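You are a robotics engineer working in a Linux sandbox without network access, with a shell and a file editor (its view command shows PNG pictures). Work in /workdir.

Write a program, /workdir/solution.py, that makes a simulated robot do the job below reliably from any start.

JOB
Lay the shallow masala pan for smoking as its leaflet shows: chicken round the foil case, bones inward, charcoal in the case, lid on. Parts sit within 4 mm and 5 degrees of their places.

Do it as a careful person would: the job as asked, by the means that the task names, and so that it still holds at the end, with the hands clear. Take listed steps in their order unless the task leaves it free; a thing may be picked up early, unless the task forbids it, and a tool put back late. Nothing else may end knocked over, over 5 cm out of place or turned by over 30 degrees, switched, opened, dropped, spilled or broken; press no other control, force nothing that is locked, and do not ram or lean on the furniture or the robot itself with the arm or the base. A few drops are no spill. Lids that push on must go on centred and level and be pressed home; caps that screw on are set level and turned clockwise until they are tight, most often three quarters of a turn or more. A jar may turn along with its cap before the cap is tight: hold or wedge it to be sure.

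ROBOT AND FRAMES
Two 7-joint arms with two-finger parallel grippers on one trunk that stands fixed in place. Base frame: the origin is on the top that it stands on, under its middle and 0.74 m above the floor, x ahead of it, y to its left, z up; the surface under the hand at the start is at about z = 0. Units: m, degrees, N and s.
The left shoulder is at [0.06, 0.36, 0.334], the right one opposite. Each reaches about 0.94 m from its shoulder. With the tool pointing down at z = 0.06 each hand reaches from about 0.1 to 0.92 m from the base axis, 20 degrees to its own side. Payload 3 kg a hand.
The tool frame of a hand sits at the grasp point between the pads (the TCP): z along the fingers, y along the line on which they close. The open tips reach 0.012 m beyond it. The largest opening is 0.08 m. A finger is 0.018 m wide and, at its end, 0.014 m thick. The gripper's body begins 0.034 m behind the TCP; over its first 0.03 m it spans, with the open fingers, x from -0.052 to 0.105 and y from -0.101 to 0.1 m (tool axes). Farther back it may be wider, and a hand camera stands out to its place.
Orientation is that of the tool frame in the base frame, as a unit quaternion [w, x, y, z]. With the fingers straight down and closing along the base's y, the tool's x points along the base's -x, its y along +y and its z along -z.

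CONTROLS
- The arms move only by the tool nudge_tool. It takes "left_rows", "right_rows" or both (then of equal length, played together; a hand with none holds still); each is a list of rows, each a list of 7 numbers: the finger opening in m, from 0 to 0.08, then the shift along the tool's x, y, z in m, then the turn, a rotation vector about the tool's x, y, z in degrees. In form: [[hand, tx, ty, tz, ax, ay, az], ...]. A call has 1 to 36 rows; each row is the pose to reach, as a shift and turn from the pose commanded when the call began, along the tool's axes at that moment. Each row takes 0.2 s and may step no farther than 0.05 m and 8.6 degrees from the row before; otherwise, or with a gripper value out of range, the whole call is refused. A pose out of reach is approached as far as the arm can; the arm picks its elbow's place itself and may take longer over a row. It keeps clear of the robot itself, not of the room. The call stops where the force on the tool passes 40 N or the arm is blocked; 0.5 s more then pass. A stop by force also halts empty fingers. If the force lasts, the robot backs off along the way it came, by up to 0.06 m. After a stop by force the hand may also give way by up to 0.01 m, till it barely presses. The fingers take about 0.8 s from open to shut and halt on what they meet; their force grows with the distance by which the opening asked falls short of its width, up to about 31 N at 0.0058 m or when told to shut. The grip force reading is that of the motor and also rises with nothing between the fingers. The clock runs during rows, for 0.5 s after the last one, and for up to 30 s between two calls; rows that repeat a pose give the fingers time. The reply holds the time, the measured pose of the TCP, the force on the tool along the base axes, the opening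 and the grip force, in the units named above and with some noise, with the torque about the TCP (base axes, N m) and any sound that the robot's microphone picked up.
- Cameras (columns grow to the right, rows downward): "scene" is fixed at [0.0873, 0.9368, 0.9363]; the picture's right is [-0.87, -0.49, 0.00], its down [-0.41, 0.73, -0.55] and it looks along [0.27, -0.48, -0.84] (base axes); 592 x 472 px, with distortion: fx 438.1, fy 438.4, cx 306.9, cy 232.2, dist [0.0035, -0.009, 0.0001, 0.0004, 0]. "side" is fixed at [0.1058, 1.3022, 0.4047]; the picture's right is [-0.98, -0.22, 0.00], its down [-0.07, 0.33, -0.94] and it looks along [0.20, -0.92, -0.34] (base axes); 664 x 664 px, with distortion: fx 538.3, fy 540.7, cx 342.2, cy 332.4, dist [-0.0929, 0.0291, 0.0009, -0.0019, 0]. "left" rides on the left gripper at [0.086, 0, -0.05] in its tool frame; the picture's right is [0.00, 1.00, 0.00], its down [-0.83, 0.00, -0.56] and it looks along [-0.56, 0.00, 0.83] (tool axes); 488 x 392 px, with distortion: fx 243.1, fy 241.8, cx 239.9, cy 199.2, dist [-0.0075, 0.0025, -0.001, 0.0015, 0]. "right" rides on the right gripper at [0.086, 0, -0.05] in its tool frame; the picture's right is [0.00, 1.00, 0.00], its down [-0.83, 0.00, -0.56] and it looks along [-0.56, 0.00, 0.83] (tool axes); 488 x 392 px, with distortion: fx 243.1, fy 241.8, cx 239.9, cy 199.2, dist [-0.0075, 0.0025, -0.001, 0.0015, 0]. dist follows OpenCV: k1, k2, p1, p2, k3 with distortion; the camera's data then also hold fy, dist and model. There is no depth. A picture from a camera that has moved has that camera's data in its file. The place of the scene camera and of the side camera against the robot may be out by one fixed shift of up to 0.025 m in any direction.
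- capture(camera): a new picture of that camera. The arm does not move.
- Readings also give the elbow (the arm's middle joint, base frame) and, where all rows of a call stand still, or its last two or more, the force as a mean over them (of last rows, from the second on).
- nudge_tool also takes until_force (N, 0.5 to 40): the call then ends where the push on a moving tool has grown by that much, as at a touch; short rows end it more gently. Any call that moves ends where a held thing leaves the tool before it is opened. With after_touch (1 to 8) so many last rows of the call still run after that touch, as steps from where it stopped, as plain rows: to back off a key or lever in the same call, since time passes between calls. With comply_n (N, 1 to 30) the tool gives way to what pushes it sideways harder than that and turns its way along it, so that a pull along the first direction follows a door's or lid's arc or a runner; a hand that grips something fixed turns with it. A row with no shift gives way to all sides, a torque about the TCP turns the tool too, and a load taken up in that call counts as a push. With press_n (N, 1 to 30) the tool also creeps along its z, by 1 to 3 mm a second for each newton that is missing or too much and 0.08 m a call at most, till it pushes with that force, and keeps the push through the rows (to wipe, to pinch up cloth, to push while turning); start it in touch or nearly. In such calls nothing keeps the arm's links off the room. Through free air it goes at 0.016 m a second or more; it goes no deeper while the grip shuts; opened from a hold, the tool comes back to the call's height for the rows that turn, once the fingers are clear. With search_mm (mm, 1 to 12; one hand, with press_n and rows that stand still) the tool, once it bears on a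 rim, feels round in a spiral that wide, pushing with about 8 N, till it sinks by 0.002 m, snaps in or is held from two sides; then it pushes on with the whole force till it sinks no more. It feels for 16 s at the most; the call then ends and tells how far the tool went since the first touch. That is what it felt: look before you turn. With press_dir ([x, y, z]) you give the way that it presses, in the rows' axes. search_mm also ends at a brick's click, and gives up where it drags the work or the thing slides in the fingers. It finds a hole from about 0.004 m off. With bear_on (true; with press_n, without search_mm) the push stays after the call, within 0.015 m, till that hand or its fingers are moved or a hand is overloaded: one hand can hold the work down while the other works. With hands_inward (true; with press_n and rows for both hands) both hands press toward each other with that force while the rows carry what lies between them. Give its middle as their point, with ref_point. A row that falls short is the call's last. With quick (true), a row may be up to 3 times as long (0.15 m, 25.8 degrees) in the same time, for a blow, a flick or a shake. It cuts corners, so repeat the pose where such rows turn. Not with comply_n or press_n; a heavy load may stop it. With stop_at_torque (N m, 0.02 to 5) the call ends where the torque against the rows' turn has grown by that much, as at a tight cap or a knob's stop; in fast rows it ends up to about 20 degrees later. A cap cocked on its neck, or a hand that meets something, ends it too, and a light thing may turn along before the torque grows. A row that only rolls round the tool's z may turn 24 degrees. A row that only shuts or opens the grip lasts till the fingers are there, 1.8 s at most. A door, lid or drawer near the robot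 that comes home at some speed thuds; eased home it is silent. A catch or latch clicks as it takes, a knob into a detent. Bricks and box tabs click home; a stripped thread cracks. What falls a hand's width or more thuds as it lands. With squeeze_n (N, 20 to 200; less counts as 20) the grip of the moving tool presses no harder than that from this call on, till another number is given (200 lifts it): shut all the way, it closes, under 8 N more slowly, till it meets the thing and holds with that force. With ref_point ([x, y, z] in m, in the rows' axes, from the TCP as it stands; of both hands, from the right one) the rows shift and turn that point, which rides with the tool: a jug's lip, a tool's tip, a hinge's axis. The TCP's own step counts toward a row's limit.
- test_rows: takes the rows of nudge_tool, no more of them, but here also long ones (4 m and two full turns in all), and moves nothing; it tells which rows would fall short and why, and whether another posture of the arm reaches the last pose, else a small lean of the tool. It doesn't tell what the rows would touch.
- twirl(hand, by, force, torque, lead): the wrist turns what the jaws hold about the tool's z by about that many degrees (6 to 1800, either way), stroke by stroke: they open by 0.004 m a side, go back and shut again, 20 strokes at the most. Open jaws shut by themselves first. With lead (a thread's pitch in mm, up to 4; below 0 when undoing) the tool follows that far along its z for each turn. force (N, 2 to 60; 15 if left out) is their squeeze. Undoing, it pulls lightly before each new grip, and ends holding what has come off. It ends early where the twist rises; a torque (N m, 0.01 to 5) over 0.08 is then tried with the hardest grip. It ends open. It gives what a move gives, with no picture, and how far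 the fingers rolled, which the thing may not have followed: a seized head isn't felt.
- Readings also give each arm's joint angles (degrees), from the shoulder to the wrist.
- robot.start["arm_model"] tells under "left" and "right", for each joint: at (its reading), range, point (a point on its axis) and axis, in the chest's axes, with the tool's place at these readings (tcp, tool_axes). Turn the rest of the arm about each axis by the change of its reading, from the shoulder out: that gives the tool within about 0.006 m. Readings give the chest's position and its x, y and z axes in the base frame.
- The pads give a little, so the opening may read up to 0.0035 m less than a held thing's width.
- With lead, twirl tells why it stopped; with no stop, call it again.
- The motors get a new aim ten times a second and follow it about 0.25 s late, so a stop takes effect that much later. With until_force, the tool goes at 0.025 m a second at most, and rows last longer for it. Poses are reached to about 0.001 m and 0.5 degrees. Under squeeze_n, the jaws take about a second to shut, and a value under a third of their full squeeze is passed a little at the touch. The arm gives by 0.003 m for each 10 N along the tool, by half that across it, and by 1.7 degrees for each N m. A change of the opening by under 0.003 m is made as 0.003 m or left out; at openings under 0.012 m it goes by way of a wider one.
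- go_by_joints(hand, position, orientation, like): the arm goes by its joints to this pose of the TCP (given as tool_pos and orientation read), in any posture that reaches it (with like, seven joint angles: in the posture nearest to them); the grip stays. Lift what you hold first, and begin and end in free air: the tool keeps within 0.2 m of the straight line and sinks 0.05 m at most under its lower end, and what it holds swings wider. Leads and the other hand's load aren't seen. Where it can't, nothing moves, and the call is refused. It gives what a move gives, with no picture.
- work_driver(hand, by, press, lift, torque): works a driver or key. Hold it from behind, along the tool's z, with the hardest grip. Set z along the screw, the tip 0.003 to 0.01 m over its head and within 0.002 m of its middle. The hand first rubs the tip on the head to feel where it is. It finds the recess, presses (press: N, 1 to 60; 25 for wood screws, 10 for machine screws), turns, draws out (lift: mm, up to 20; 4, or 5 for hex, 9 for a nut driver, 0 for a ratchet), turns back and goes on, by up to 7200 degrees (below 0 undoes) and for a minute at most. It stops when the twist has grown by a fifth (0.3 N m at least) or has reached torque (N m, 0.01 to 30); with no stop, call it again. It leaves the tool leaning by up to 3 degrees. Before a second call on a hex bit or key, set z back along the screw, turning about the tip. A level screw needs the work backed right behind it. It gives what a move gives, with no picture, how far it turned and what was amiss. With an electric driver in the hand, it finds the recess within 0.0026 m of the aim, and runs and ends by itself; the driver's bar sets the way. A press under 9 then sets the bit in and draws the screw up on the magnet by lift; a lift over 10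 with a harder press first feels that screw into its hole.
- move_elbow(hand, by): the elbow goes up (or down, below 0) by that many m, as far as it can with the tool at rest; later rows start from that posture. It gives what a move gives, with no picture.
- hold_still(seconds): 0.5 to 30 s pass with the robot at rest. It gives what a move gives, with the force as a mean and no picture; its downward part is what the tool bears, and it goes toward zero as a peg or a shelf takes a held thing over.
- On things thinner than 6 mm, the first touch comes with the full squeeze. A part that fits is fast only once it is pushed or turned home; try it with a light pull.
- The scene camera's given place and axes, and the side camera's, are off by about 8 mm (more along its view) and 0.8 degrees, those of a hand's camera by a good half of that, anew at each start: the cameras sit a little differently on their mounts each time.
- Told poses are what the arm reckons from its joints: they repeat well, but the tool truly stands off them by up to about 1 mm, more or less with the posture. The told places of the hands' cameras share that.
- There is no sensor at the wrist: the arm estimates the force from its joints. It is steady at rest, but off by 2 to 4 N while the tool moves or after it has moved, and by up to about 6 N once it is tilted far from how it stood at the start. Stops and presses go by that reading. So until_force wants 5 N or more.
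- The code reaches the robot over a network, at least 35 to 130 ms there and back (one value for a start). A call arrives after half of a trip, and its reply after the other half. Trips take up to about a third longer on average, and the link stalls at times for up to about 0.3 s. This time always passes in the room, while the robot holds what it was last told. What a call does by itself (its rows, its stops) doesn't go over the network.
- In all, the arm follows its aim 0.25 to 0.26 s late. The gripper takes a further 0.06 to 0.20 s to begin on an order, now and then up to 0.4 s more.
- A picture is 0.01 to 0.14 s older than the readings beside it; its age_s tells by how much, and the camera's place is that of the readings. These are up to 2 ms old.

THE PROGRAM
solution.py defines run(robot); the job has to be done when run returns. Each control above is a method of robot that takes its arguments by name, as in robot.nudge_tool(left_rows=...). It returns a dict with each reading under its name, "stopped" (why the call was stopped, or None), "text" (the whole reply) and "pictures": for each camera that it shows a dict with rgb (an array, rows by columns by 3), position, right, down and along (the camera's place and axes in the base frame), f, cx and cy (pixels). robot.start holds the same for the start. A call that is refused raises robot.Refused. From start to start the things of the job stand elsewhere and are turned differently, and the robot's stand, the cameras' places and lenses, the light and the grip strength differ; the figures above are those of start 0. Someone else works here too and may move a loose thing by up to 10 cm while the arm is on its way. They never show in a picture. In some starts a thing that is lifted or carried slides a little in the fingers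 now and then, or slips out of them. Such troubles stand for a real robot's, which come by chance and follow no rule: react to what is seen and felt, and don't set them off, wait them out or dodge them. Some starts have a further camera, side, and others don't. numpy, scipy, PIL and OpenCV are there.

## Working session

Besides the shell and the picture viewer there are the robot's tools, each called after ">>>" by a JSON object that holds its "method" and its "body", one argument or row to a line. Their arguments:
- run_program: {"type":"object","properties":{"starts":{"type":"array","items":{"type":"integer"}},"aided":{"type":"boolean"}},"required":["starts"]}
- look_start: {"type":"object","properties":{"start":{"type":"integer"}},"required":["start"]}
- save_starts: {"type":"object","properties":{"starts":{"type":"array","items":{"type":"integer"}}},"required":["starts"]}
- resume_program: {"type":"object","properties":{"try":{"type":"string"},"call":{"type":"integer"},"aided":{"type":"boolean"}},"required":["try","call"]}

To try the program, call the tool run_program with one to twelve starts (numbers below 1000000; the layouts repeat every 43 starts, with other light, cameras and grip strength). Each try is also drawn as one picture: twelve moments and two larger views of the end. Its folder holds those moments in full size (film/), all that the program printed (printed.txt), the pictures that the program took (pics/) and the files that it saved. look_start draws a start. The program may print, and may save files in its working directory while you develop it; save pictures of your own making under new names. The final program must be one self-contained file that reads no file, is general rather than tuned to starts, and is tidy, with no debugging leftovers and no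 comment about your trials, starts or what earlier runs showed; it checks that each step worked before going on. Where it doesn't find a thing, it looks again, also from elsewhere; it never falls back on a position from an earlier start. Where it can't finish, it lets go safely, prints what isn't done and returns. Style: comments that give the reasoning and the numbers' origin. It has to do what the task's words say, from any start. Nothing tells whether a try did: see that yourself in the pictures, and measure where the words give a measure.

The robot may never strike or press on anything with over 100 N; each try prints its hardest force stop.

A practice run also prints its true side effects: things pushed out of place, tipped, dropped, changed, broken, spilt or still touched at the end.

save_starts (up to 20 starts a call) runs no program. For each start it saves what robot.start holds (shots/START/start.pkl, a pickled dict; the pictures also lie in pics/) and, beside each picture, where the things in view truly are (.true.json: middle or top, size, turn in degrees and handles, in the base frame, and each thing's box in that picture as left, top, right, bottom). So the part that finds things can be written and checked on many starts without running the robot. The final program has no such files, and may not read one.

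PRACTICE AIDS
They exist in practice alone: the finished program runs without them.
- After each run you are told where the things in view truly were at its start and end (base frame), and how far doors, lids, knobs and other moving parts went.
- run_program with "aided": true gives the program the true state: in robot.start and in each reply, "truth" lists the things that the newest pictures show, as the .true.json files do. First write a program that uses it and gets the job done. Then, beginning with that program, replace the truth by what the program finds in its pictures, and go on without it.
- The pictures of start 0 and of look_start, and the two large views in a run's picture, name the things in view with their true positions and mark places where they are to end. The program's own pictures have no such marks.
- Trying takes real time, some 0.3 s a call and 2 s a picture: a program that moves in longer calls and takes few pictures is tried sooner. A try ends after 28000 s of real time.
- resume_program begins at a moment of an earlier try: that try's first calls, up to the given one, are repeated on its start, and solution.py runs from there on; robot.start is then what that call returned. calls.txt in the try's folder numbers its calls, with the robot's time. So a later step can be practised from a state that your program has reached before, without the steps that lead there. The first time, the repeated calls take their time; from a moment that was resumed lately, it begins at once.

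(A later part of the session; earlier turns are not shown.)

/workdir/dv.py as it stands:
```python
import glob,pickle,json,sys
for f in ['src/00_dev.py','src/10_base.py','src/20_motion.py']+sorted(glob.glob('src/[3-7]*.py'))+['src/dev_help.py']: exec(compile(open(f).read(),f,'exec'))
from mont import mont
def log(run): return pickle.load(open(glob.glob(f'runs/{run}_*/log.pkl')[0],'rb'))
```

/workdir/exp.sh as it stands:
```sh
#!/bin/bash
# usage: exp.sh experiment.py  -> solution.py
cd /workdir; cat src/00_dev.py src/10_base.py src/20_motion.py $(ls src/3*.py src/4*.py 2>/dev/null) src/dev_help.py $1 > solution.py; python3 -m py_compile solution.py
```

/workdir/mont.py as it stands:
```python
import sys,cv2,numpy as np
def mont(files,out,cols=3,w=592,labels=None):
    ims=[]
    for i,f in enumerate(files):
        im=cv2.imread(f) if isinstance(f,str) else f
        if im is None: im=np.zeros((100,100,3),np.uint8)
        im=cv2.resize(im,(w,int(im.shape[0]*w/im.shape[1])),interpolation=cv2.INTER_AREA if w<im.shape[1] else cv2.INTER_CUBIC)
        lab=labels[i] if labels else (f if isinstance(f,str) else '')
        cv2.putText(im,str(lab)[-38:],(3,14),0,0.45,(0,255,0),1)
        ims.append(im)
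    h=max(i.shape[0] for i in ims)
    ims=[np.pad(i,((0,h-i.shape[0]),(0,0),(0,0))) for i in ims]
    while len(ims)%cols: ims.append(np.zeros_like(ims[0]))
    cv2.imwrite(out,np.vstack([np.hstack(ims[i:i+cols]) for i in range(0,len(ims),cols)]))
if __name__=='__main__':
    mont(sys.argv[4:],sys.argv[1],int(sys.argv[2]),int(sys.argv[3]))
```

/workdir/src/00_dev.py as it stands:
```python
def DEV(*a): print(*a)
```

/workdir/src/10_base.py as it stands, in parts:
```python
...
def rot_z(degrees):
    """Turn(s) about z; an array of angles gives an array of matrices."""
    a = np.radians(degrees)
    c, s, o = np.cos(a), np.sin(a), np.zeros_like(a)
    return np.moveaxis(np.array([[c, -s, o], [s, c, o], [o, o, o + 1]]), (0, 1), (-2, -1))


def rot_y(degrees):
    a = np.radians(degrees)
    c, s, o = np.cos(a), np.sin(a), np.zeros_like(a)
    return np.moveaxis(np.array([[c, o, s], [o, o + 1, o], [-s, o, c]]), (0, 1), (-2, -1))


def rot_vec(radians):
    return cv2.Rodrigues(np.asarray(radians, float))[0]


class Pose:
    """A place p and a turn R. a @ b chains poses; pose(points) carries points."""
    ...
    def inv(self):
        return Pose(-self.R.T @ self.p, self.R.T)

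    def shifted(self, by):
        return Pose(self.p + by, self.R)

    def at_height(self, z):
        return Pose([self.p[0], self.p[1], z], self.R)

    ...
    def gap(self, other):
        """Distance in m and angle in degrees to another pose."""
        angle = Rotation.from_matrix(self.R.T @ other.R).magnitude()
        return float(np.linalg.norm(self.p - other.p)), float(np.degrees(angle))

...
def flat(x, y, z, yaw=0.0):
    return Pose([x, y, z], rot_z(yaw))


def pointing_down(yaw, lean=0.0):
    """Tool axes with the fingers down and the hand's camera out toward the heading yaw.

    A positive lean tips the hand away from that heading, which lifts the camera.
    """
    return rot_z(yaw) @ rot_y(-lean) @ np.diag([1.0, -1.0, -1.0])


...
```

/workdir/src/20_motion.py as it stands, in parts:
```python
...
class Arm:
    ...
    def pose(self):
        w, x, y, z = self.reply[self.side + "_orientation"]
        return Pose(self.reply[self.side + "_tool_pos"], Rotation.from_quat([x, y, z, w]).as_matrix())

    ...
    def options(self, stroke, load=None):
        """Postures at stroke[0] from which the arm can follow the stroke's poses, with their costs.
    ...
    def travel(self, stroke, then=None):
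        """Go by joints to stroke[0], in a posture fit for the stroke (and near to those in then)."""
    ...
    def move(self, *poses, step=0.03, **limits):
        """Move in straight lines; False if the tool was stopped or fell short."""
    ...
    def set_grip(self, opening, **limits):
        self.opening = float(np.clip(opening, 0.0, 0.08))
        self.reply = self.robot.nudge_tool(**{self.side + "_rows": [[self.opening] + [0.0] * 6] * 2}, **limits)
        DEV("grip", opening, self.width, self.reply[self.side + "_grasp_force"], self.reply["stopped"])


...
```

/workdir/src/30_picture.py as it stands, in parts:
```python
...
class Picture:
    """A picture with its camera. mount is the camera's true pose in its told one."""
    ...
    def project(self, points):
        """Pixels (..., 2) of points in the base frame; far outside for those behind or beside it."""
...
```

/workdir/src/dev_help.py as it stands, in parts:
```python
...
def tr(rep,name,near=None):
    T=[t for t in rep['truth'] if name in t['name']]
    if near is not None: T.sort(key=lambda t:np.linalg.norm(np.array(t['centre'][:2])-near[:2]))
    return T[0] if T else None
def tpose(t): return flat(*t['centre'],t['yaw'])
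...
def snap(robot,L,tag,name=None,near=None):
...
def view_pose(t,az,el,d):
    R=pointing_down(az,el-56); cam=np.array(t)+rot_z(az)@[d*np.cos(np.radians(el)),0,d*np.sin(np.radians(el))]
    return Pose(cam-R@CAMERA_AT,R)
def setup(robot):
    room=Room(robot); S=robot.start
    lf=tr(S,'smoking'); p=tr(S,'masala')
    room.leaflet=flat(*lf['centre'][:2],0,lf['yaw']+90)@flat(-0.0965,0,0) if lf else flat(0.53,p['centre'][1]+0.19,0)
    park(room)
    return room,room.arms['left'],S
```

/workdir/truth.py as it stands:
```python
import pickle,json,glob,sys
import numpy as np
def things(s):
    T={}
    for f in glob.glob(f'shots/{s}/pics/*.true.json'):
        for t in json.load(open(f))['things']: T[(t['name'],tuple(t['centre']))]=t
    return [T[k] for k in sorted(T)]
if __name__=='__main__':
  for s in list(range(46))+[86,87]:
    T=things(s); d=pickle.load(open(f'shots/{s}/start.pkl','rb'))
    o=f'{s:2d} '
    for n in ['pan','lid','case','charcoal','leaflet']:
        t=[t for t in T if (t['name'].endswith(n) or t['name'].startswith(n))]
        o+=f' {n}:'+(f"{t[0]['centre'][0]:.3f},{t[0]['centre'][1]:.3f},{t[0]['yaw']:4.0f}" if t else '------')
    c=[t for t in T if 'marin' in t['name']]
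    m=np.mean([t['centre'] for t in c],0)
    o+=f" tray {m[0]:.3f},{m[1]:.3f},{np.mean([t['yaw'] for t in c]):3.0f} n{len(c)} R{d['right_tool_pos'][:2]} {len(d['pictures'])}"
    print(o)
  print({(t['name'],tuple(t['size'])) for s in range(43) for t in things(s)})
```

View /workdir/v/a.png

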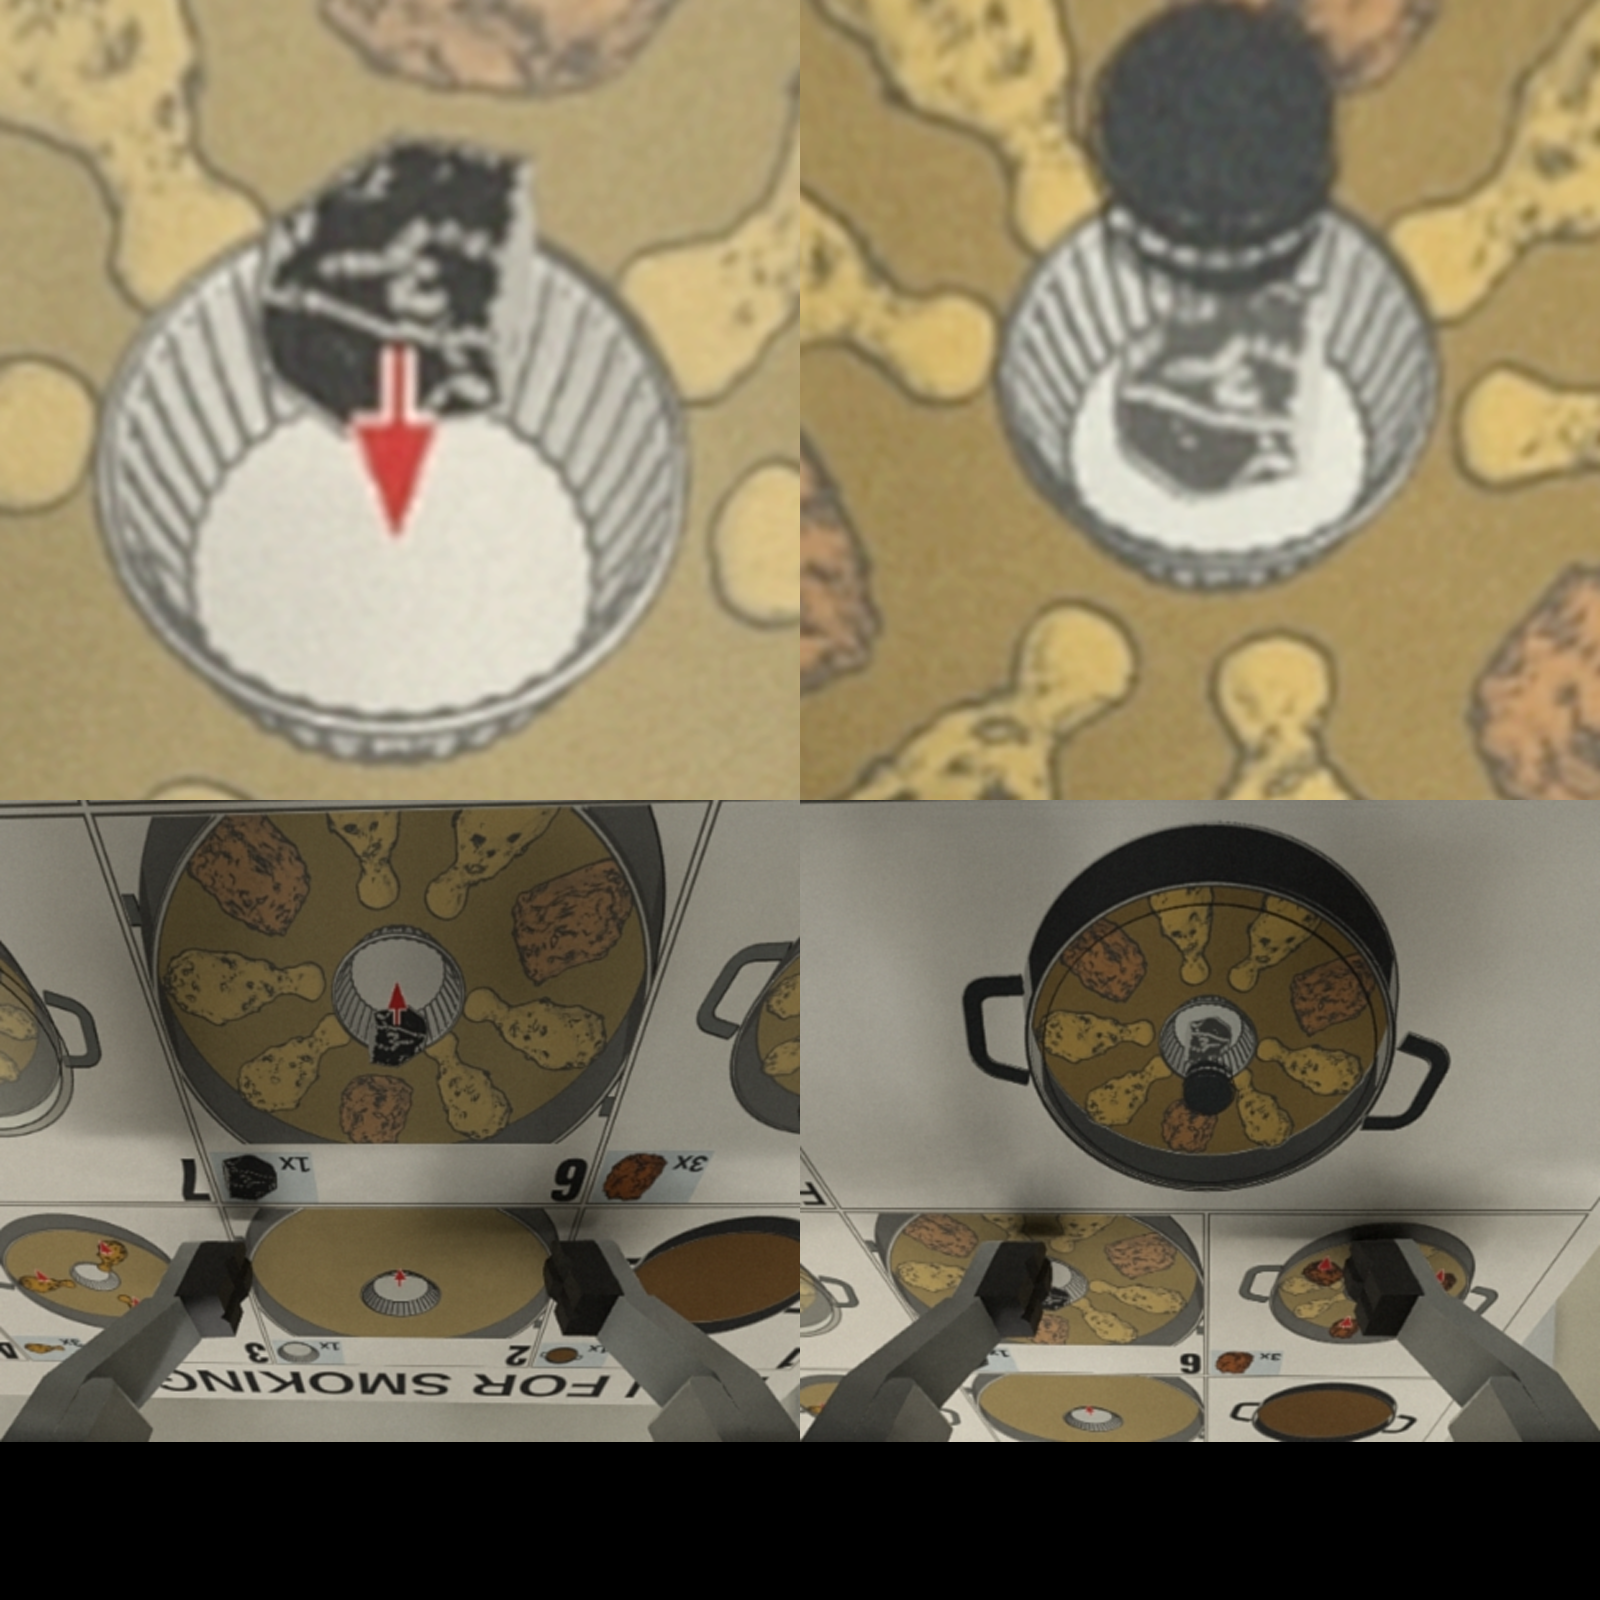

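```bash
cd /workdir; cat > coalmatch.py <<'E'
from dv import *
from scipy.spatial import ConvexHull
D=pickle.load(open('models2.pkl','rb')); C=D['coal']; V=C['V'].copy(); V[:,0]=np.minimum(V[:,0],0.0165); V[:,2]=np.minimum(V[:,2],0.0122)
out=np.array([(390,138),(528,155),(533,240),(520,395),(440,418),(345,436),(266,370),(262,300),(272,215)])*[1,-1]/9.2e3
a=np.linspace(0,2*np.pi,48,endpoint=False); U=np.c_[np.cos(a),np.sin(a)]; h=(out@U.T).max(0)
def cost(R):
    r=((V@R.T)[:,:2]@U.T).max(0)-h; A=np.c_[U,np.ones(48)]; return r-A[:,:2]@np.linalg.lstsq(A[:,:2],r,rcond=None)[0]
Rs=Rotation.random(30000,random_state=0).as_matrix(); cs=np.array([np.sqrt((cost(R)**2).mean()) for R in Rs]); res=[]
el=np.radians(57); az=11
cam=np.array([[1,0,0],[0,np.sin(el),np.cos(el)],[0,-np.cos(el),np.sin(el)]])@rot_z(-az)  # world->(right,up,toward viewer)
for i in np.argsort(cs)[:150]:
    s=least_squares(lambda x:cost(rot_vec(x)@Rs[i])*1e3,np.zeros(3)); R=rot_vec(s.x)@Rs[i]
    if all(Pose(R=R).gap(Pose(R=o))[1]>12 for _,o in res): res.append((np.sqrt((s.fun**2).mean()),R))
res.sort(key=lambda t:t[0]); H=ConvexHull(V); ims=[];lab=[]
def render(R):
    u,v=np.meshgrid(np.linspace(-.022,.022,300),np.linspace(.022,-.022,300)); o=np.stack([u,v,np.full_like(u,0.05)],-1)@R; d=-R[2]
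    nd=H.equations[:,:3]@d; t=-(o@H.equations[:,:3].T+H.equations[:,3])/nd; tin=np.where(nd<0,t,-9); k=tin.argmax(-1); ok=tin.max(-1)<np.where(nd>0,t,9).min(-1); X=o+tin.max(-1)[...,None]*d; N=H.equations[k,:3]
    acc=np.zeros(u.shape); W=acc+1e-9
    for tag,dd,_ in C['views']:
        P=Picture(dd); g=np.log(P.rgb.mean(2)+5); g=g-cv2.GaussianBlur(g,(0,0),3); uv=P.project(X).astype(np.float32); w=np.maximum(N@(P.pose.p/np.linalg.norm(P.pose.p)),0)**6
        acc+=w*cv2.remap(g,uv[...,0],uv[...,1],1).clip(-.3,.3); W+=w
    im=np.where(ok,110+70*(N@R.T)@[-0.5,0.6,0.3]+200*acc/W,255).clip(0,255).astype(np.uint8); return cv2.cvtColor(im,cv2.COLOR_GRAY2BGR)
for c,R in res[:11]:
    Wd=cam.T@R; up=Wd[2]; print(round(c,2),'up in model',up.round(2),'x->',Wd[:,0].round(2),'y->',Wd[:,1].round(2)); ims.append(render(R)); lab.append(f'{c:.2f} up {up.round(2)}')
a=cv2.imread('v/leaf_006003.png')[280:730,420:870]; ims.append((255*(a[48:276,110:338]/255.)**0.7).astype(np.uint8)); lab.append('leaf')
mont(ims,'v/a.png',4,400,lab)
E
python3 coalmatch.py
```

```text
0.47 up in model [ 1.   -0.    0.04] x-> [ 0.   -0.04  1.  ] y-> [ 1.   -0.01 -0.  ]
0.76 up in model [-0.91  0.36 -0.21] x-> [-0.27  0.32 -0.91] y-> [-0.13  0.92  0.36]
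0.86 up in model [ 0.93  0.06 -0.37] x-> [ 0.21 -0.31  0.93] y-> [-0.91 -0.42  0.06]
0.87 up in model [-0.71 -0.7  -0.08] x-> [ 0.06  0.7  -0.71] y-> [ 0.05 -0.72 -0.7 ]
0.92 up in model [ 0.75 -0.64  0.14] x-> [-0.06 -0.66  0.75] y-> [ 0.16 -0.75 -0.64]
0.92 up in model [0.69 0.23 0.68] x-> [-0.01 -0.72  0.69] y-> [0.95 0.21 0.23]
0.93 up in model [ 0.72 -0.11 -0.68] x-> [ 0.56 -0.4   0.72] y-> [-0.47 -0.88 -0.11]
0.96 up in model [-0.7   0.09 -0.7 ] x-> [-0.06  0.71 -0.7 ] y-> [0.98 0.18 0.09]
0.97 up in model [-0.65  0.39  0.65] x-> [ 0.39  0.66 -0.65] y-> [-0.57  0.72  0.39]
0.97 up in model [0.89 0.43 0.15] x-> [ 0.25 -0.38  0.89] y-> [-0.18  0.88  0.43]
0.98 up in model [-0.93  0.05  0.38] x-> [-0.17  0.34 -0.93] y-> [-0.94 -0.34  0.05]
```

View /workdir/v/a.png

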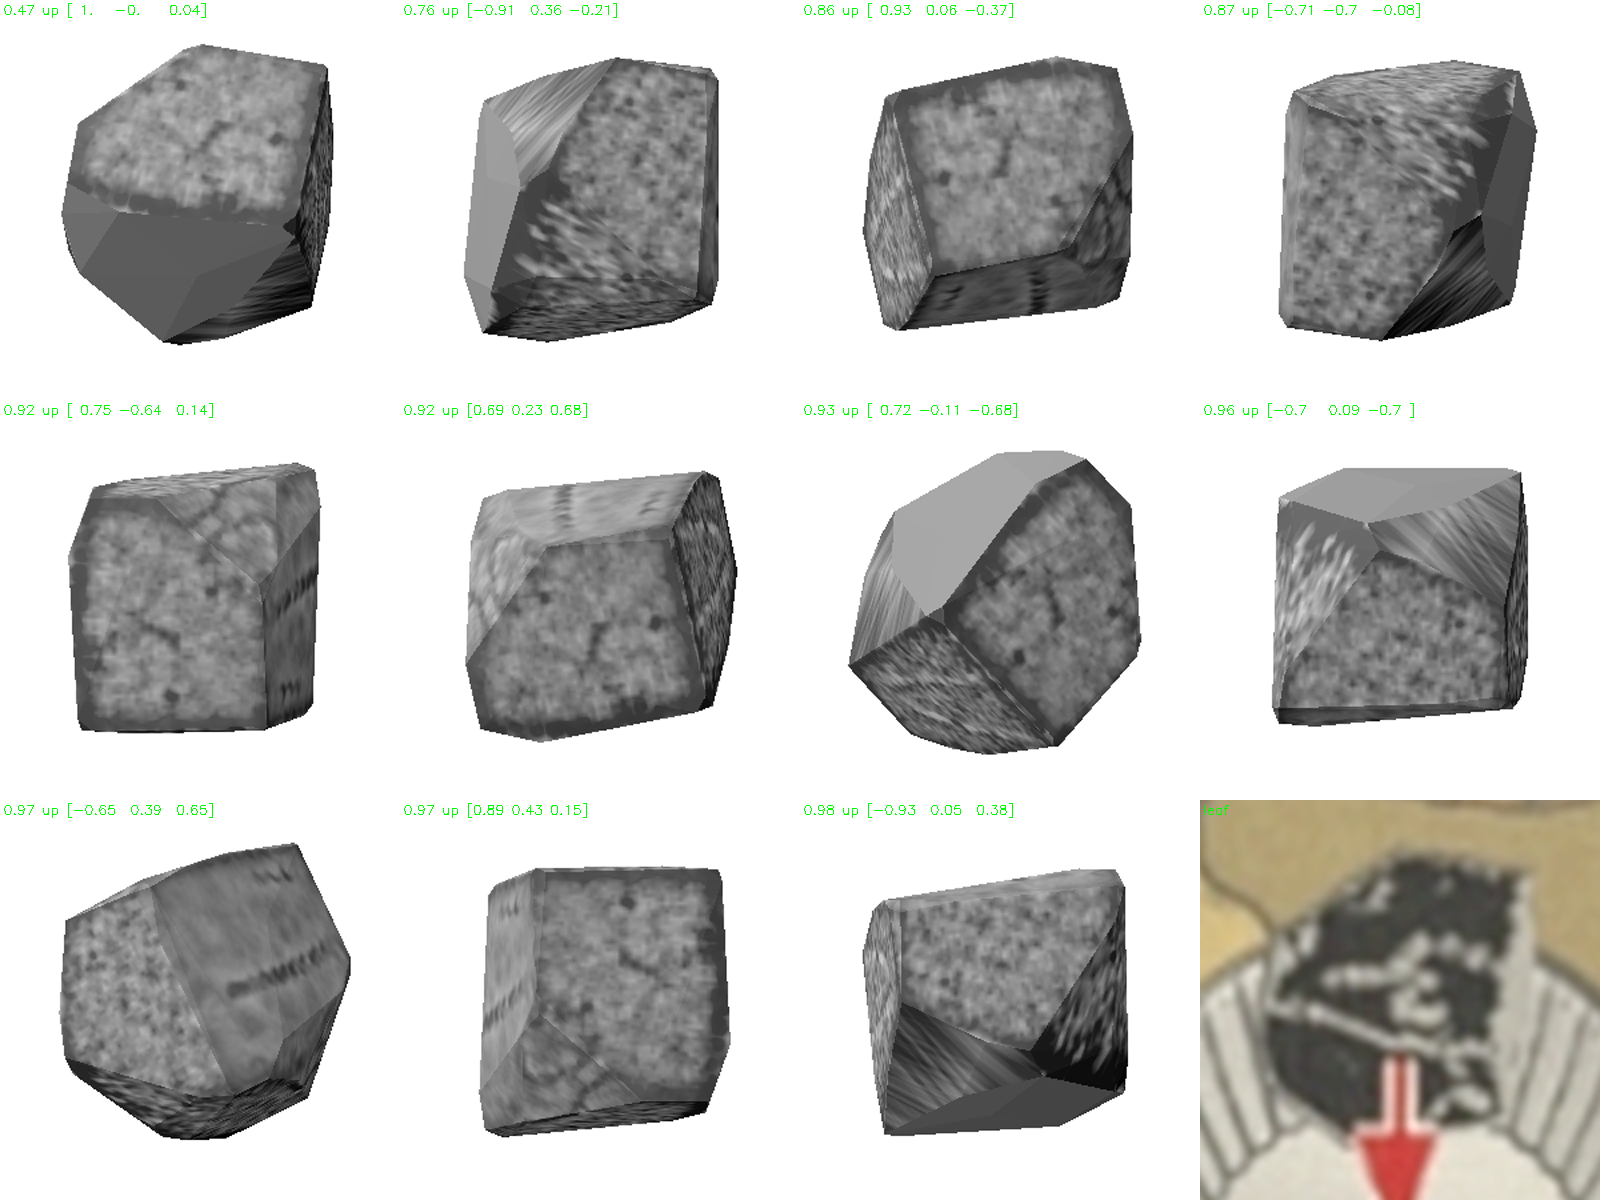

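```bash
cd /workdir; cat > e6.py <<'E'
def work(robot):
    room,L,S=setup(robot); L.set_grip(0.027)
    for yaw,lean,z in ((135,50,0.03),(135,55,0.035),(135,60,0.04),(135,65,0.045),(135,70,0.05),(-45,-20,0.03),(-45,-25,0.035),(-45,-30,0.04),(-45,-35,0.047),(-45,-40,0.055)):
        g=Pose([0.445,0.235,z],pointing_down(yaw,lean))
        try: L.travel([g.at_height(0.15),g.at_height(z+0.01)])
        except Failed as e: print('SKIP',lean); continue
        L.move(g); L.move(g.at_height(z-0.033),step=0.001,until_force=5); print('CONTACT',lean,L.pose.p.round(4),L.reply['left_torque'],L.reply['left_ft_force'],(L.reply['stopped'] or '')[:20])
        if lean in (65,-35): robot.capture(camera='scene')
        L.move(g.at_height(0.15))
E
./exp.sh e6.py; python3 - <<'E'
from truth import things
from mont import mont
print({(t['tilt'],tuple(t['foot_top_z'])) for s in range(43) for t in things(s) if 'charcoal' in t['name']})
for s in (29,32): print([(t['name'],t['centre']) for t in things(s) if 'marin' not in t['name']])
import os
mont([f for s in (29,32) for f in (f'shots/{s}/pics/000_scene.png',f'shots/{s}/pics/000_side.png',f'shots/{s}/pics/000_left.png')],'v/a.png',3,592)
E
```

```text
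{(92, (-0.001, 0.025))}
[('charcoal chunk', [0.637, -0.117, 0.012]), ('domed pan lid', [0.352, -0.246, 0.029]), ('light switch rocker', [0.733, 0.35, 0.453]), ('pleated foil case', [0.596, -0.287, 0.015]), ('shallow masala pan', [0.333, 0.059, 0.038]), ('smoking leaflet', [0.628, 0.237, 0.133]), ('steel chicken tray', [0.347, 0.362, 0.006])]
[('charcoal chunk', [0.525, -0.273, 0.012]), ('domed pan lid', [0.342, -0.228, 0.029]), ('pleated foil case', [0.636, -0.051, 0.015]), ('shallow masala pan', [0.338, 0.062, 0.038]), ('smoking leaflet', [0.623, 0.244, 0.133]), ('steel chicken tray', [0.333, 0.338, 0.006])]
```

View /workdir/v/a.png

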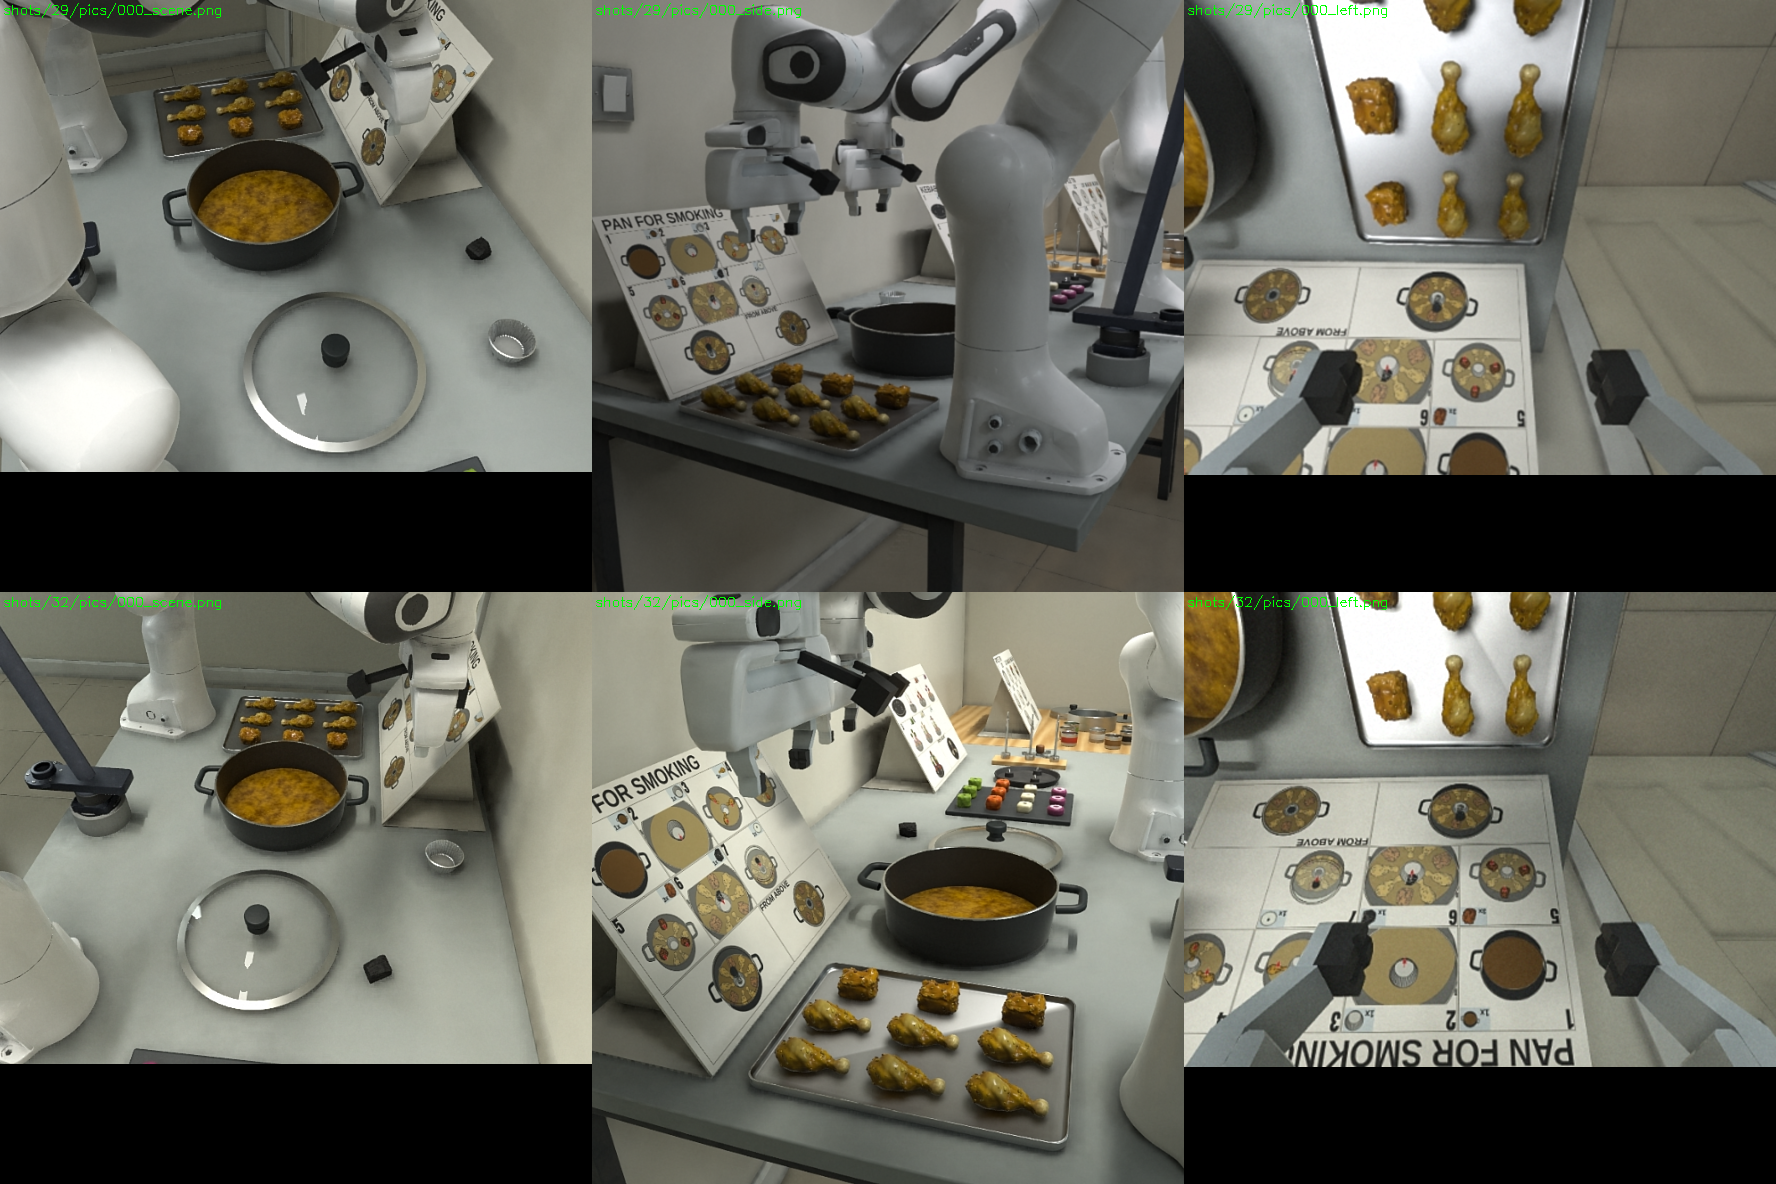

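>>> {"method": "run_program", "body": {
  "starts": [34],
  "aided": true
}}

```text
start 34: the program ran to its end; ended at 117 s after 72 calls; force stops 0; side effects: none; picture: runs/017_start34/film.png
truly, at the start (base frame, m): shallow masala pan middle [0.345, 0.45, 0.038], turned 0.0 degrees; marinated drumstick middle [0.23, 0.804, 0.019], turned -3.0 degrees; marinated drumstick middle [0.232, 0.736, 0.019], turned -3.0 degrees; marinated thigh chunk middle [0.233, 0.668, 0.02], turned -3.0 degrees; marinated drumstick middle [0.328, 0.806, 0.019], turned 1.0 degrees; marinated drumstick middle [0.33, 0.738, 0.019], turned 1.0 degrees; marinated thigh chunk middle [0.331, 0.67, 0.02], turned 1.0 degrees; marinated drumstick middle [0.426, 0.809, 0.019], turned 5.0 degrees; marinated drumstick middle [0.428, 0.741, 0.019], turned 5.0 degrees; marinated thigh chunk middle [0.429, 0.673, 0.02], turned 5.0 degrees; pleated foil case middle [0.607, 0.326, 0.015], turned -145.0 degrees; charcoal chunk middle [0.569, 0.129, 0.012], turned 9.0 degrees; domed pan lid middle [0.242, 0.144, 0.029], turned 0.0 degrees; green tikka cube middle [0.446, -0.055, 0.026], turned -83.0 degrees; green tikka cube middle [0.446, -0.125, 0.026], turned -97.0 degrees; orange tikka cube middle [0.379, -0.055, 0.026], turned -97.0 degrees
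truly, at the end (base frame, m): shallow masala pan middle [0.345, 0.45, 0.038], turned 0.0 degrees; marinated drumstick middle [0.23, 0.804, 0.019], turned -3.0 degrees; marinated drumstick middle [0.232, 0.736, 0.019], turned -3.0 degrees; marinated thigh chunk middle [0.233, 0.668, 0.02], turned -3.0 degrees; marinated drumstick middle [0.328, 0.806, 0.019], turned 1.0 degrees; marinated drumstick middle [0.33, 0.738, 0.019], turned 1.0 degrees; marinated thigh chunk middle [0.331, 0.67, 0.02], turned 1.0 degrees; marinated drumstick middle [0.426, 0.809, 0.019], turned 5.0 degrees; marinated drumstick middle [0.428, 0.741, 0.019], turned 5.0 degrees; marinated thigh chunk middle [0.429, 0.673, 0.02], turned 5.0 degrees; pleated foil case middle [0.607, 0.326, 0.015], turned -145.0 degrees; charcoal chunk middle [0.569, 0.129, 0.012], turned 9.0 degrees; domed pan lid middle [0.242, 0.144, 0.029], turned 0.0 degrees; green tikka cube middle [0.446, -0.055, 0.026], turned -83.0 degrees; orange tikka cube middle [0.379, -0.055, 0.026], turned -97.0 degrees; paneer cube middle [0.312, -0.055, 0.022], turned -97.0 degrees
truly, parts that move: light switch rocker turns from -7 (shut) to 7 (open) degrees: 7 at the start, 7 to 7 on the way, 7 at the end
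2.   35.   76.  132.  -41.   79. -171.] [ 0. -0. -0.  0.  0. -0. -0.] None 83.3
move [0.445 0.235 0.15 ] [0.8 0.2 0.6] 0.4 [ -52.   34.   76.  132.  -41.   78. -171.] [0.0, -1.0, -0.4] 0.0275 None
test every row is in reach
move [0.445 0.235 0.04 ] [0.2 0.1 0.2] 0.4 [ -38.   46.   58.  130.  -53.   70. -164.] [-0.2, -0.6, 1.5] 0.0275 None
move [0.445 0.235 0.007] [0.3 0.1 8.4] 0.4 [ -36.   48.   54.  129.  -55.   69. -163.] [-0.3, 0.0, 2.1] 0.0275 stopped in row 27 (left hand): the force on the tool changed by as much as was asked; the commanded pose now lies on the row's line, as far along as the tool got
CONTACT -30 [0.4453 0.2351 0.0154] [0.03, 0.08, -0.15] [-0.3, 0.0, 2.1] stopped in row 27 (l
move [0.445 0.235 0.15 ] [0.3 0.5 0.2] 0.2 [ -51.   33.   75.  132.  -40.   78. -172.] [0.1, -1.1, -1.2] 0.0275 None
leg [ -46.   36.   72.  129.  -40.   84. -171.] [ 1. -1. -1. -0.  1. -0. -1.] None 94.0
move [0.445 0.235 0.15 ] [0.  0.  0.5] 0.2 [ -45.   35.   71.  129.  -39.   84. -172.] [-0.3, -0.7, -0.5] 0.0275 None
test every row is in reach
move [0.445 0.235 0.047] [ 0.3 -0.4  0.2] 0.5 [ -35.   46.   57.  127.  -51.   76. -165.] [-0.2, -1.0, 1.5] 0.0275 None
move [0.445 0.235 0.014] [0.5 0.  1.6] 0.5 [ -32.   50.   53.  126.  -54.   74. -164.] [0.6, -0.1, 1.6] 0.0275 stopped in row 33 (left hand): the force on the tool changed by as much as was asked; the commanded pose now lies on the row's line, as far along as the tool got
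CONTACT -35 [0.4455 0.235  0.0156] [0.13, 0.17, -0.08] [0.6, -0.1, 1.6] stopped in row 33 (l
move [0.445 0.235 0.15 ] [-0.3 -0.3 -0.5] 0.2 [ -46.   35.   71.  129.  -39.   83. -172.] [0.3, -0.3, -0.3] 0.0275 None
leg [ -41.   37.   68.  125.  -39.   89. -171.] [ 0. -0. -0. -0.  0. -0. -0.] None 106.1
move [0.445 0.235 0.15 ] [-0.3 -0.5  0.5] 0.5 [ -41.   36.   68.  126.  -39.   89. -171.] [-0.1, -0.6, 0.1] 0.0275 None
test every row is in reach
move [0.445 0.235 0.055] [ 0.3 -0.4  0.6] 0.4 [ -32.   47.   56.  124.  -48.   82. -166.] [0.4, -0.5, 0.8] 0.0275 None
move [0.445 0.235 0.022] [0.6 0.5 1.4] 0.4 [ -29.   50.   52.  122.  -50.   80. -165.] [0.1, 0.1, 2.0] 0.0275 stopped in row 33 (left hand): the force on the tool changed by as much as was asked; the commanded pose now lies on the row's line, as far along as the tool got
CONTACT -40 [0.4456 0.2355 0.0234] [-0.09, 0.13, -0.14] [0.1, 0.1, 2.0] stopped in row 33 (l
move [0.445 0.235 0.15 ] [0.3 0.  0.4] 0.1 [ -40.   36.   67.  125.  -38.   89. -172.] [0.1, -0.4, -0.1] 0.0275 None
```

```bash
cd /workdir; grep -E "^(CONTACT|SKIP|REF|test [^e])" runs/017_start34/printed.txt | cut -c1-170
```

```text
CONTACT 50 [0.4437 0.2353 0.0146] [0.04, 0.23, -0.07] [0.1, 0.2, 1.5] stopped in row 18 (l
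CONTACT 55 [0.4448 0.2347 0.0164] [-0.09, 0.02, -0.14] [-0.3, -0.1, 2.0] stopped in row 21 (l
CONTACT 60 [0.4443 0.2355 0.0226] [-0.1, 0.25, -0.04] [0.1, 1.2, 1.6] stopped in row 19 (l
CONTACT 65 [0.4454 0.2352 0.0278] [0.08, 0.21, -0.12] [-0.4, 0.2, 1.1] stopped in row 20 (l
CONTACT 70 [0.4446 0.2345 0.0334] [-0.05, 0.17, -0.17] [0.3, 1.1, 1.7] stopped in row 19 (l
CONTACT -20 [0.4444 0.2349 0.015 ] [0.13, 0.15, 0.0] [0.6, -0.6, 1.9] stopped in row 18 (l
CONTACT -25 [0.4446 0.2364 0.0154] [0.22, 0.18, -0.15] [0.0, -1.8, 1.4] stopped in row 22 (l
CONTACT -30 [0.4453 0.2351 0.0154] [0.03, 0.08, -0.15] [-0.3, 0.0, 2.1] stopped in row 27 (l
CONTACT -35 [0.4455 0.235  0.0156] [0.13, 0.17, -0.08] [0.6, -0.1, 1.6] stopped in row 33 (l
CONTACT -40 [0.4456 0.2355 0.0234] [-0.09, 0.13, -0.14] [0.1, 0.1, 2.0] stopped in row 33 (l
```

```bash
cd /workdir; cat > e7.py <<'E'
def rot_x(d): return rot_vec([np.radians(d),0,0])
def best(L,sts):
    c=[L.options(st)[1].min(initial=np.inf) for st in sts]; print('COST',np.round(c)); return sts[int(np.argmin(np.array(c)+5*np.arange(len(c))))]
def pick(robot,L,g,w,tag,name,**k):
    L.set_grip(w); L.travel([g.at_height(0.12),g]); snap(robot,L,f'{tag} hover',name); L.move(g.at_height(g.p[2]+0.04)); snap(robot,L,f'{tag} low',name)
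    L.move(g,step=0.008); snap(robot,L,f'{tag} round',name); L.set_grip(0,squeeze_n=k.get('sq',20)); L.move(g.at_height(0.13)); snap(robot,L,f'{tag} up',name)
def put(robot,L,st,tag,name,near,play=0.008):
    g=st[-1]; L.travel(st); snap(robot,L,f'{tag} over',name); L.move(*st[1:-1],g.shifted([0,0,0.02])); snap(robot,L,f'{tag} near',name)
    L.move(g,step=0.003); print('FORCE',L.reply['left_ft_force'],((L.pose.p-g.p)*1000).round(1)); L.set_grip(L.width+play); L.load=np.zeros((0,4))
    L.move(g.shifted([0,0,0.035]),step=0.01); snap(robot,L,f'{tag} off',name,near); L.move(*st[-2::-1]); return snap(robot,L,f'{tag} set',name,near)
def work(robot):
    room,L,S=setup(robot)
    p=tr(S,'masala'); pan=flat(*p['centre'][:2],0,(p['yaw']+90)%180-90)
    c=np.array(tr(S,'case')['centre'])
    pick(robot,L,Pose([c[0],c[1],0.024],pointing_down(180)),0.08,'case','case')
    g=Pose([*pan.p[:2],0.032],pointing_down(180)); put(robot,L,[g.at_height(0.13),g],'case','case',pan.p,0.012)
    drums=sorted([t for t in S['truth'] if 'drum' in t['name']],key=lambda t:t['centre'][0])
    chunks=sorted([t for t in S['truth'] if 'thigh' in t['name']],key=lambda t:t['centre'][0])
    mid=np.mean([t['centre'] for t in drums+chunks],0)
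    jobs=list(zip(drums,(10,130,250,50,170,290),[0.075]*6))+list(zip(chunks,(90,210,330),[0.083]*3))
    for i,(t,a,r) in enumerate(jobs):
        name='drum' if i<6 else 'thigh'; lean=35 if i<6 else 38
        grip=Pose([0.077-r,0,0.002],pointing_down(0,lean)); P=tpose(t)
        if name=='thigh':
            g=P@Pose([0,0,0.004],pointing_down(90)); pick(robot,L,g,0.064,f'{i}pre',name); g2=g.shifted(P.R@[0,0.08,0.0003])
            P=tpose(tr(put(robot,L,[g2.at_height(0.12),g2],f'{i}pre',name,g2.p),name,g2.p))
        pick(robot,L,P@grip,0.044 if i<6 else 0.052,i,name)
        goal=pan@Pose(rot_z(a)@[r,0,P.p[2]+0.0043],rot_z(a)); g=goal@grip; L.load=np.array([[*(grip.inv()([x,0,0])),0.017] for x in (-0.025,0,0.022)])
        st=best(L,[[g.at_height(0.12).shifted(-s*goal.R[:,0]),g.at_height(0.07).shifted(-0.002*goal.R[:,0]),g] for s in (0.005,0.05)])
        t=tr(put(robot,L,st,i,name,goal.p),name,goal.p); print('RESULT',i,a,(goal.inv()(t['centre'])*1000).round(1),round((t['yaw']-goal.yaw+180)%360-180,1),t['tilt'])
    for az in (180,90,-90):
        try: L.travel([view_pose([*(pan.p+rot_z(az)@[-0.03,0,0])[:2],0.02],az,80,0.24)]); snap(robot,L,'pan')
        except Failed as e: print('SKIP',e)
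    c=tr(S,'charcoal'); M=flat(*c['centre'][:2],0.012,c['yaw']-90)
    G=min([Pose([0,0,0.005],pointing_down(y)) for y in (0,180)],key=lambda G:L.options([(M@G).at_height(0.12),M@G])[1].min(initial=np.inf))
    pick(robot,L,M@G,0.045,'coal0','charcoal')
    G2=Pose([0.010,0,0.006],pointing_down(180,52)); UP=Pose([0,0,0.0045],rot_y(-92))
    cands=[flat(mid[0],mid[1],0.016,y) for y in range(0,360,45)]
    cs=[L.options([(W@G2).at_height(0.13),W@G2])[1].min(initial=np.inf) for W in cands]; print('COSTS',np.round(cs)); W=cands[int(np.argmin(cs))]
    g=W@G; c=tr(put(robot,L,[g.at_height(0.12),g],'coal0','charcoal',W.p),'charcoal'); M=flat(*c['centre'],c['yaw']-90)
    pick(robot,L,M@G2,0.04,'coal1','charcoal')
    st=best(L,[[(W@UP@G2).at_height(0.14),W@UP@G2] for W in cands])
    c=tr(put(robot,L,st,'coal1','charcoal',W.p),'charcoal'); print(c); B=tpose(c)
    for az in (180,90,0,-90):
        for el in (80,40):
            g=view_pose(B.p,az,el,0.125)
            try: L.travel([g.at_height(0.13),g]); L.move(g); snap(robot,L,f'stand {az} {el}','charcoal'); L.move(g.at_height(0.13))
            except Failed as e: print('SKIP',e)
    G3=Pose([0,0,0.0165+0.012-0.007],pointing_down(180)); pick(robot,L,B@G3,0.04,'coal2','charcoal')
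    g=pan@Pose([0,0,0.009+0.0168])@G3; print(tr(put(robot,L,[g.at_height(0.13),g],'coal2','charcoal',pan.p,0.005),'charcoal'))
    c=tr(S,'lid')['centre']; g=Pose([c[0],c[1],0.05],pointing_down(180)); pick(robot,L,g,0.06,'lid','lid',sq=200)
    L.move(g.at_height(0.16)); g=Pose([*pan.p[:2],0.16],pointing_down(180)); L.move(g); snap(robot,L,'lid over','lid'); L.move(g.at_height(0.132)); snap(robot,L,'lid near','lid')
    L.move(g.at_height(0.105),step=0.001,until_force=9); print('LID',L.pose.p,L.reply['left_ft_force']); L.set_grip(0.06); snap(robot,L,'lid open','lid'); L.move(g.at_height(0.2)); snap(robot,L,'lid set','lid')
E
./exp.sh e7.py
```

```text
(no output)
```

>>> {"method": "run_program", "body": {
  "starts": [34],
  "aided": true
}}

```text
start 34: the program crashed; ended at 7 s after 4 calls; force stops 0; side effects: none; picture: runs/018_start34/film.png
truly, at the start (base frame, m): shallow masala pan middle [0.345, 0.45, 0.038], turned 0.0 degrees; marinated drumstick middle [0.23, 0.804, 0.019], turned -3.0 degrees; marinated drumstick middle [0.232, 0.736, 0.019], turned -3.0 degrees; marinated thigh chunk middle [0.233, 0.668, 0.02], turned -3.0 degrees; marinated drumstick middle [0.328, 0.806, 0.019], turned 1.0 degrees; marinated drumstick middle [0.33, 0.738, 0.019], turned 1.0 degrees; marinated thigh chunk middle [0.331, 0.67, 0.02], turned 1.0 degrees; marinated drumstick middle [0.426, 0.809, 0.019], turned 5.0 degrees; marinated drumstick middle [0.428, 0.741, 0.019], turned 5.0 degrees; marinated thigh chunk middle [0.429, 0.673, 0.02], turned 5.0 degrees; pleated foil case middle [0.607, 0.326, 0.015], turned -145.0 degrees; charcoal chunk middle [0.569, 0.129, 0.012], turned 9.0 degrees; domed pan lid middle [0.242, 0.144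, 0.029], turned 0.0 degrees; green tikka cube middle [0.446, -0.055, 0.026], turned -83.0 degrees; green tikka cube middle [0.446, -0.125, 0.026], turned -97.0 degrees; orange tikka cube middle [0.379, -0.055, 0.026], turned -97.0 degrees
truly, at the end (base frame, m): shallow masala pan middle [0.345, 0.45, 0.038], turned 0.0 degrees; marinated drumstick middle [0.23, 0.804, 0.019], turned -3.0 degrees; marinated drumstick middle [0.232, 0.736, 0.019], turned -3.0 degrees; marinated thigh chunk middle [0.233, 0.668, 0.02], turned -3.0 degrees; marinated drumstick middle [0.328, 0.806, 0.019], turned 1.0 degrees; marinated drumstick middle [0.33, 0.738, 0.019], turned 1.0 degrees; marinated thigh chunk middle [0.331, 0.67, 0.02], turned 1.0 degrees; marinated drumstick middle [0.426, 0.809, 0.019], turned 5.0 degrees; marinated drumstick middle [0.428, 0.741, 0.019], turned 5.0 degrees; marinated thigh chunk middle [0.429, 0.673, 0.02], turned 5.0 degrees; pleated foil case middle [0.607, 0.326, 0.015], turned -145.0 degrees; charcoal chunk middle [0.569, 0.129, 0.012], turned 9.0 degrees; domed pan lid middle [0.242, 0.144, 0.029], turned 0.0 degrees; kebab stand leaflet middle [0.634, -0.38, 0.133], turned -90.0 degrees; iron drip dish middle [0.335, -0.36, 0.014], turned -90.0 degrees; skewer peg board middle [0.345, -0.535, 0.012], turned -90.0 degrees
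leg [ 17.  -6.  -1. 118.  -3.  67.  17.] [ 3. -0. -3.  0. -0. -0.  0.] None 2.4
leg [ -2. -38.  -7. 150.  -4.  68.  -6.] [ 0. -0. -0. -0.  0. -0. -0.] None 4.1
move [ 0.4  -0.42  0.36] [ 0.1 -0.7 -0.9] 0.6 [ -2. -38.  -6. 150.  -5.  68.  -6.] [-0.1, 0.2, 1.2] 0.0799 None
grip 0.08 0.0799 0.0 None
Traceback (most recent call last):
  File "solution.py", line 451, in run
    try: work(robot)
         ~~~~^^^^^^^
  File "solution.py", line 476, in work
    pick(robot,L,Pose([c[0],c[1],0.024],pointing_down(180)),0.08,'case','case')
    ~~~~^^^^^^^^^^^^^^^^^^^^^^^^^^^^^^^^^^^^^^^^^^^^^^^^^^^^^^^^^^^^^^^^^^^^^^^
  File "solution.py", line 466, in pick
    L.set_grip(w); L.travel([g.at_height(0.12),g]); snap(robot,L,f'{tag} hover',name); L.move(g.at_height(g.p[2]+0.04)); snap(robot,L,f'{tag} low',name)
                   ~~~~~~~~^^^^^^^^^^^^^^^^^^^^^^^
  File "solution.py", line 316, in travel
    raise Failed("the %s arm finds no way to %s" % (self.side, stroke[-1].p.round(3)))
<run_path>.Failed: the left arm finds no way to [0.607 0.326 0.024]
```

```bash
cd /workdir; grep -E "^(SNAP (.* up|coal|lid)|RESULT|COST|LID|\{|FORCE|SKIP|REF|test [^e])" runs/018_start34/printed.txt | cut -c1-150
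```

```text
(no output)
```

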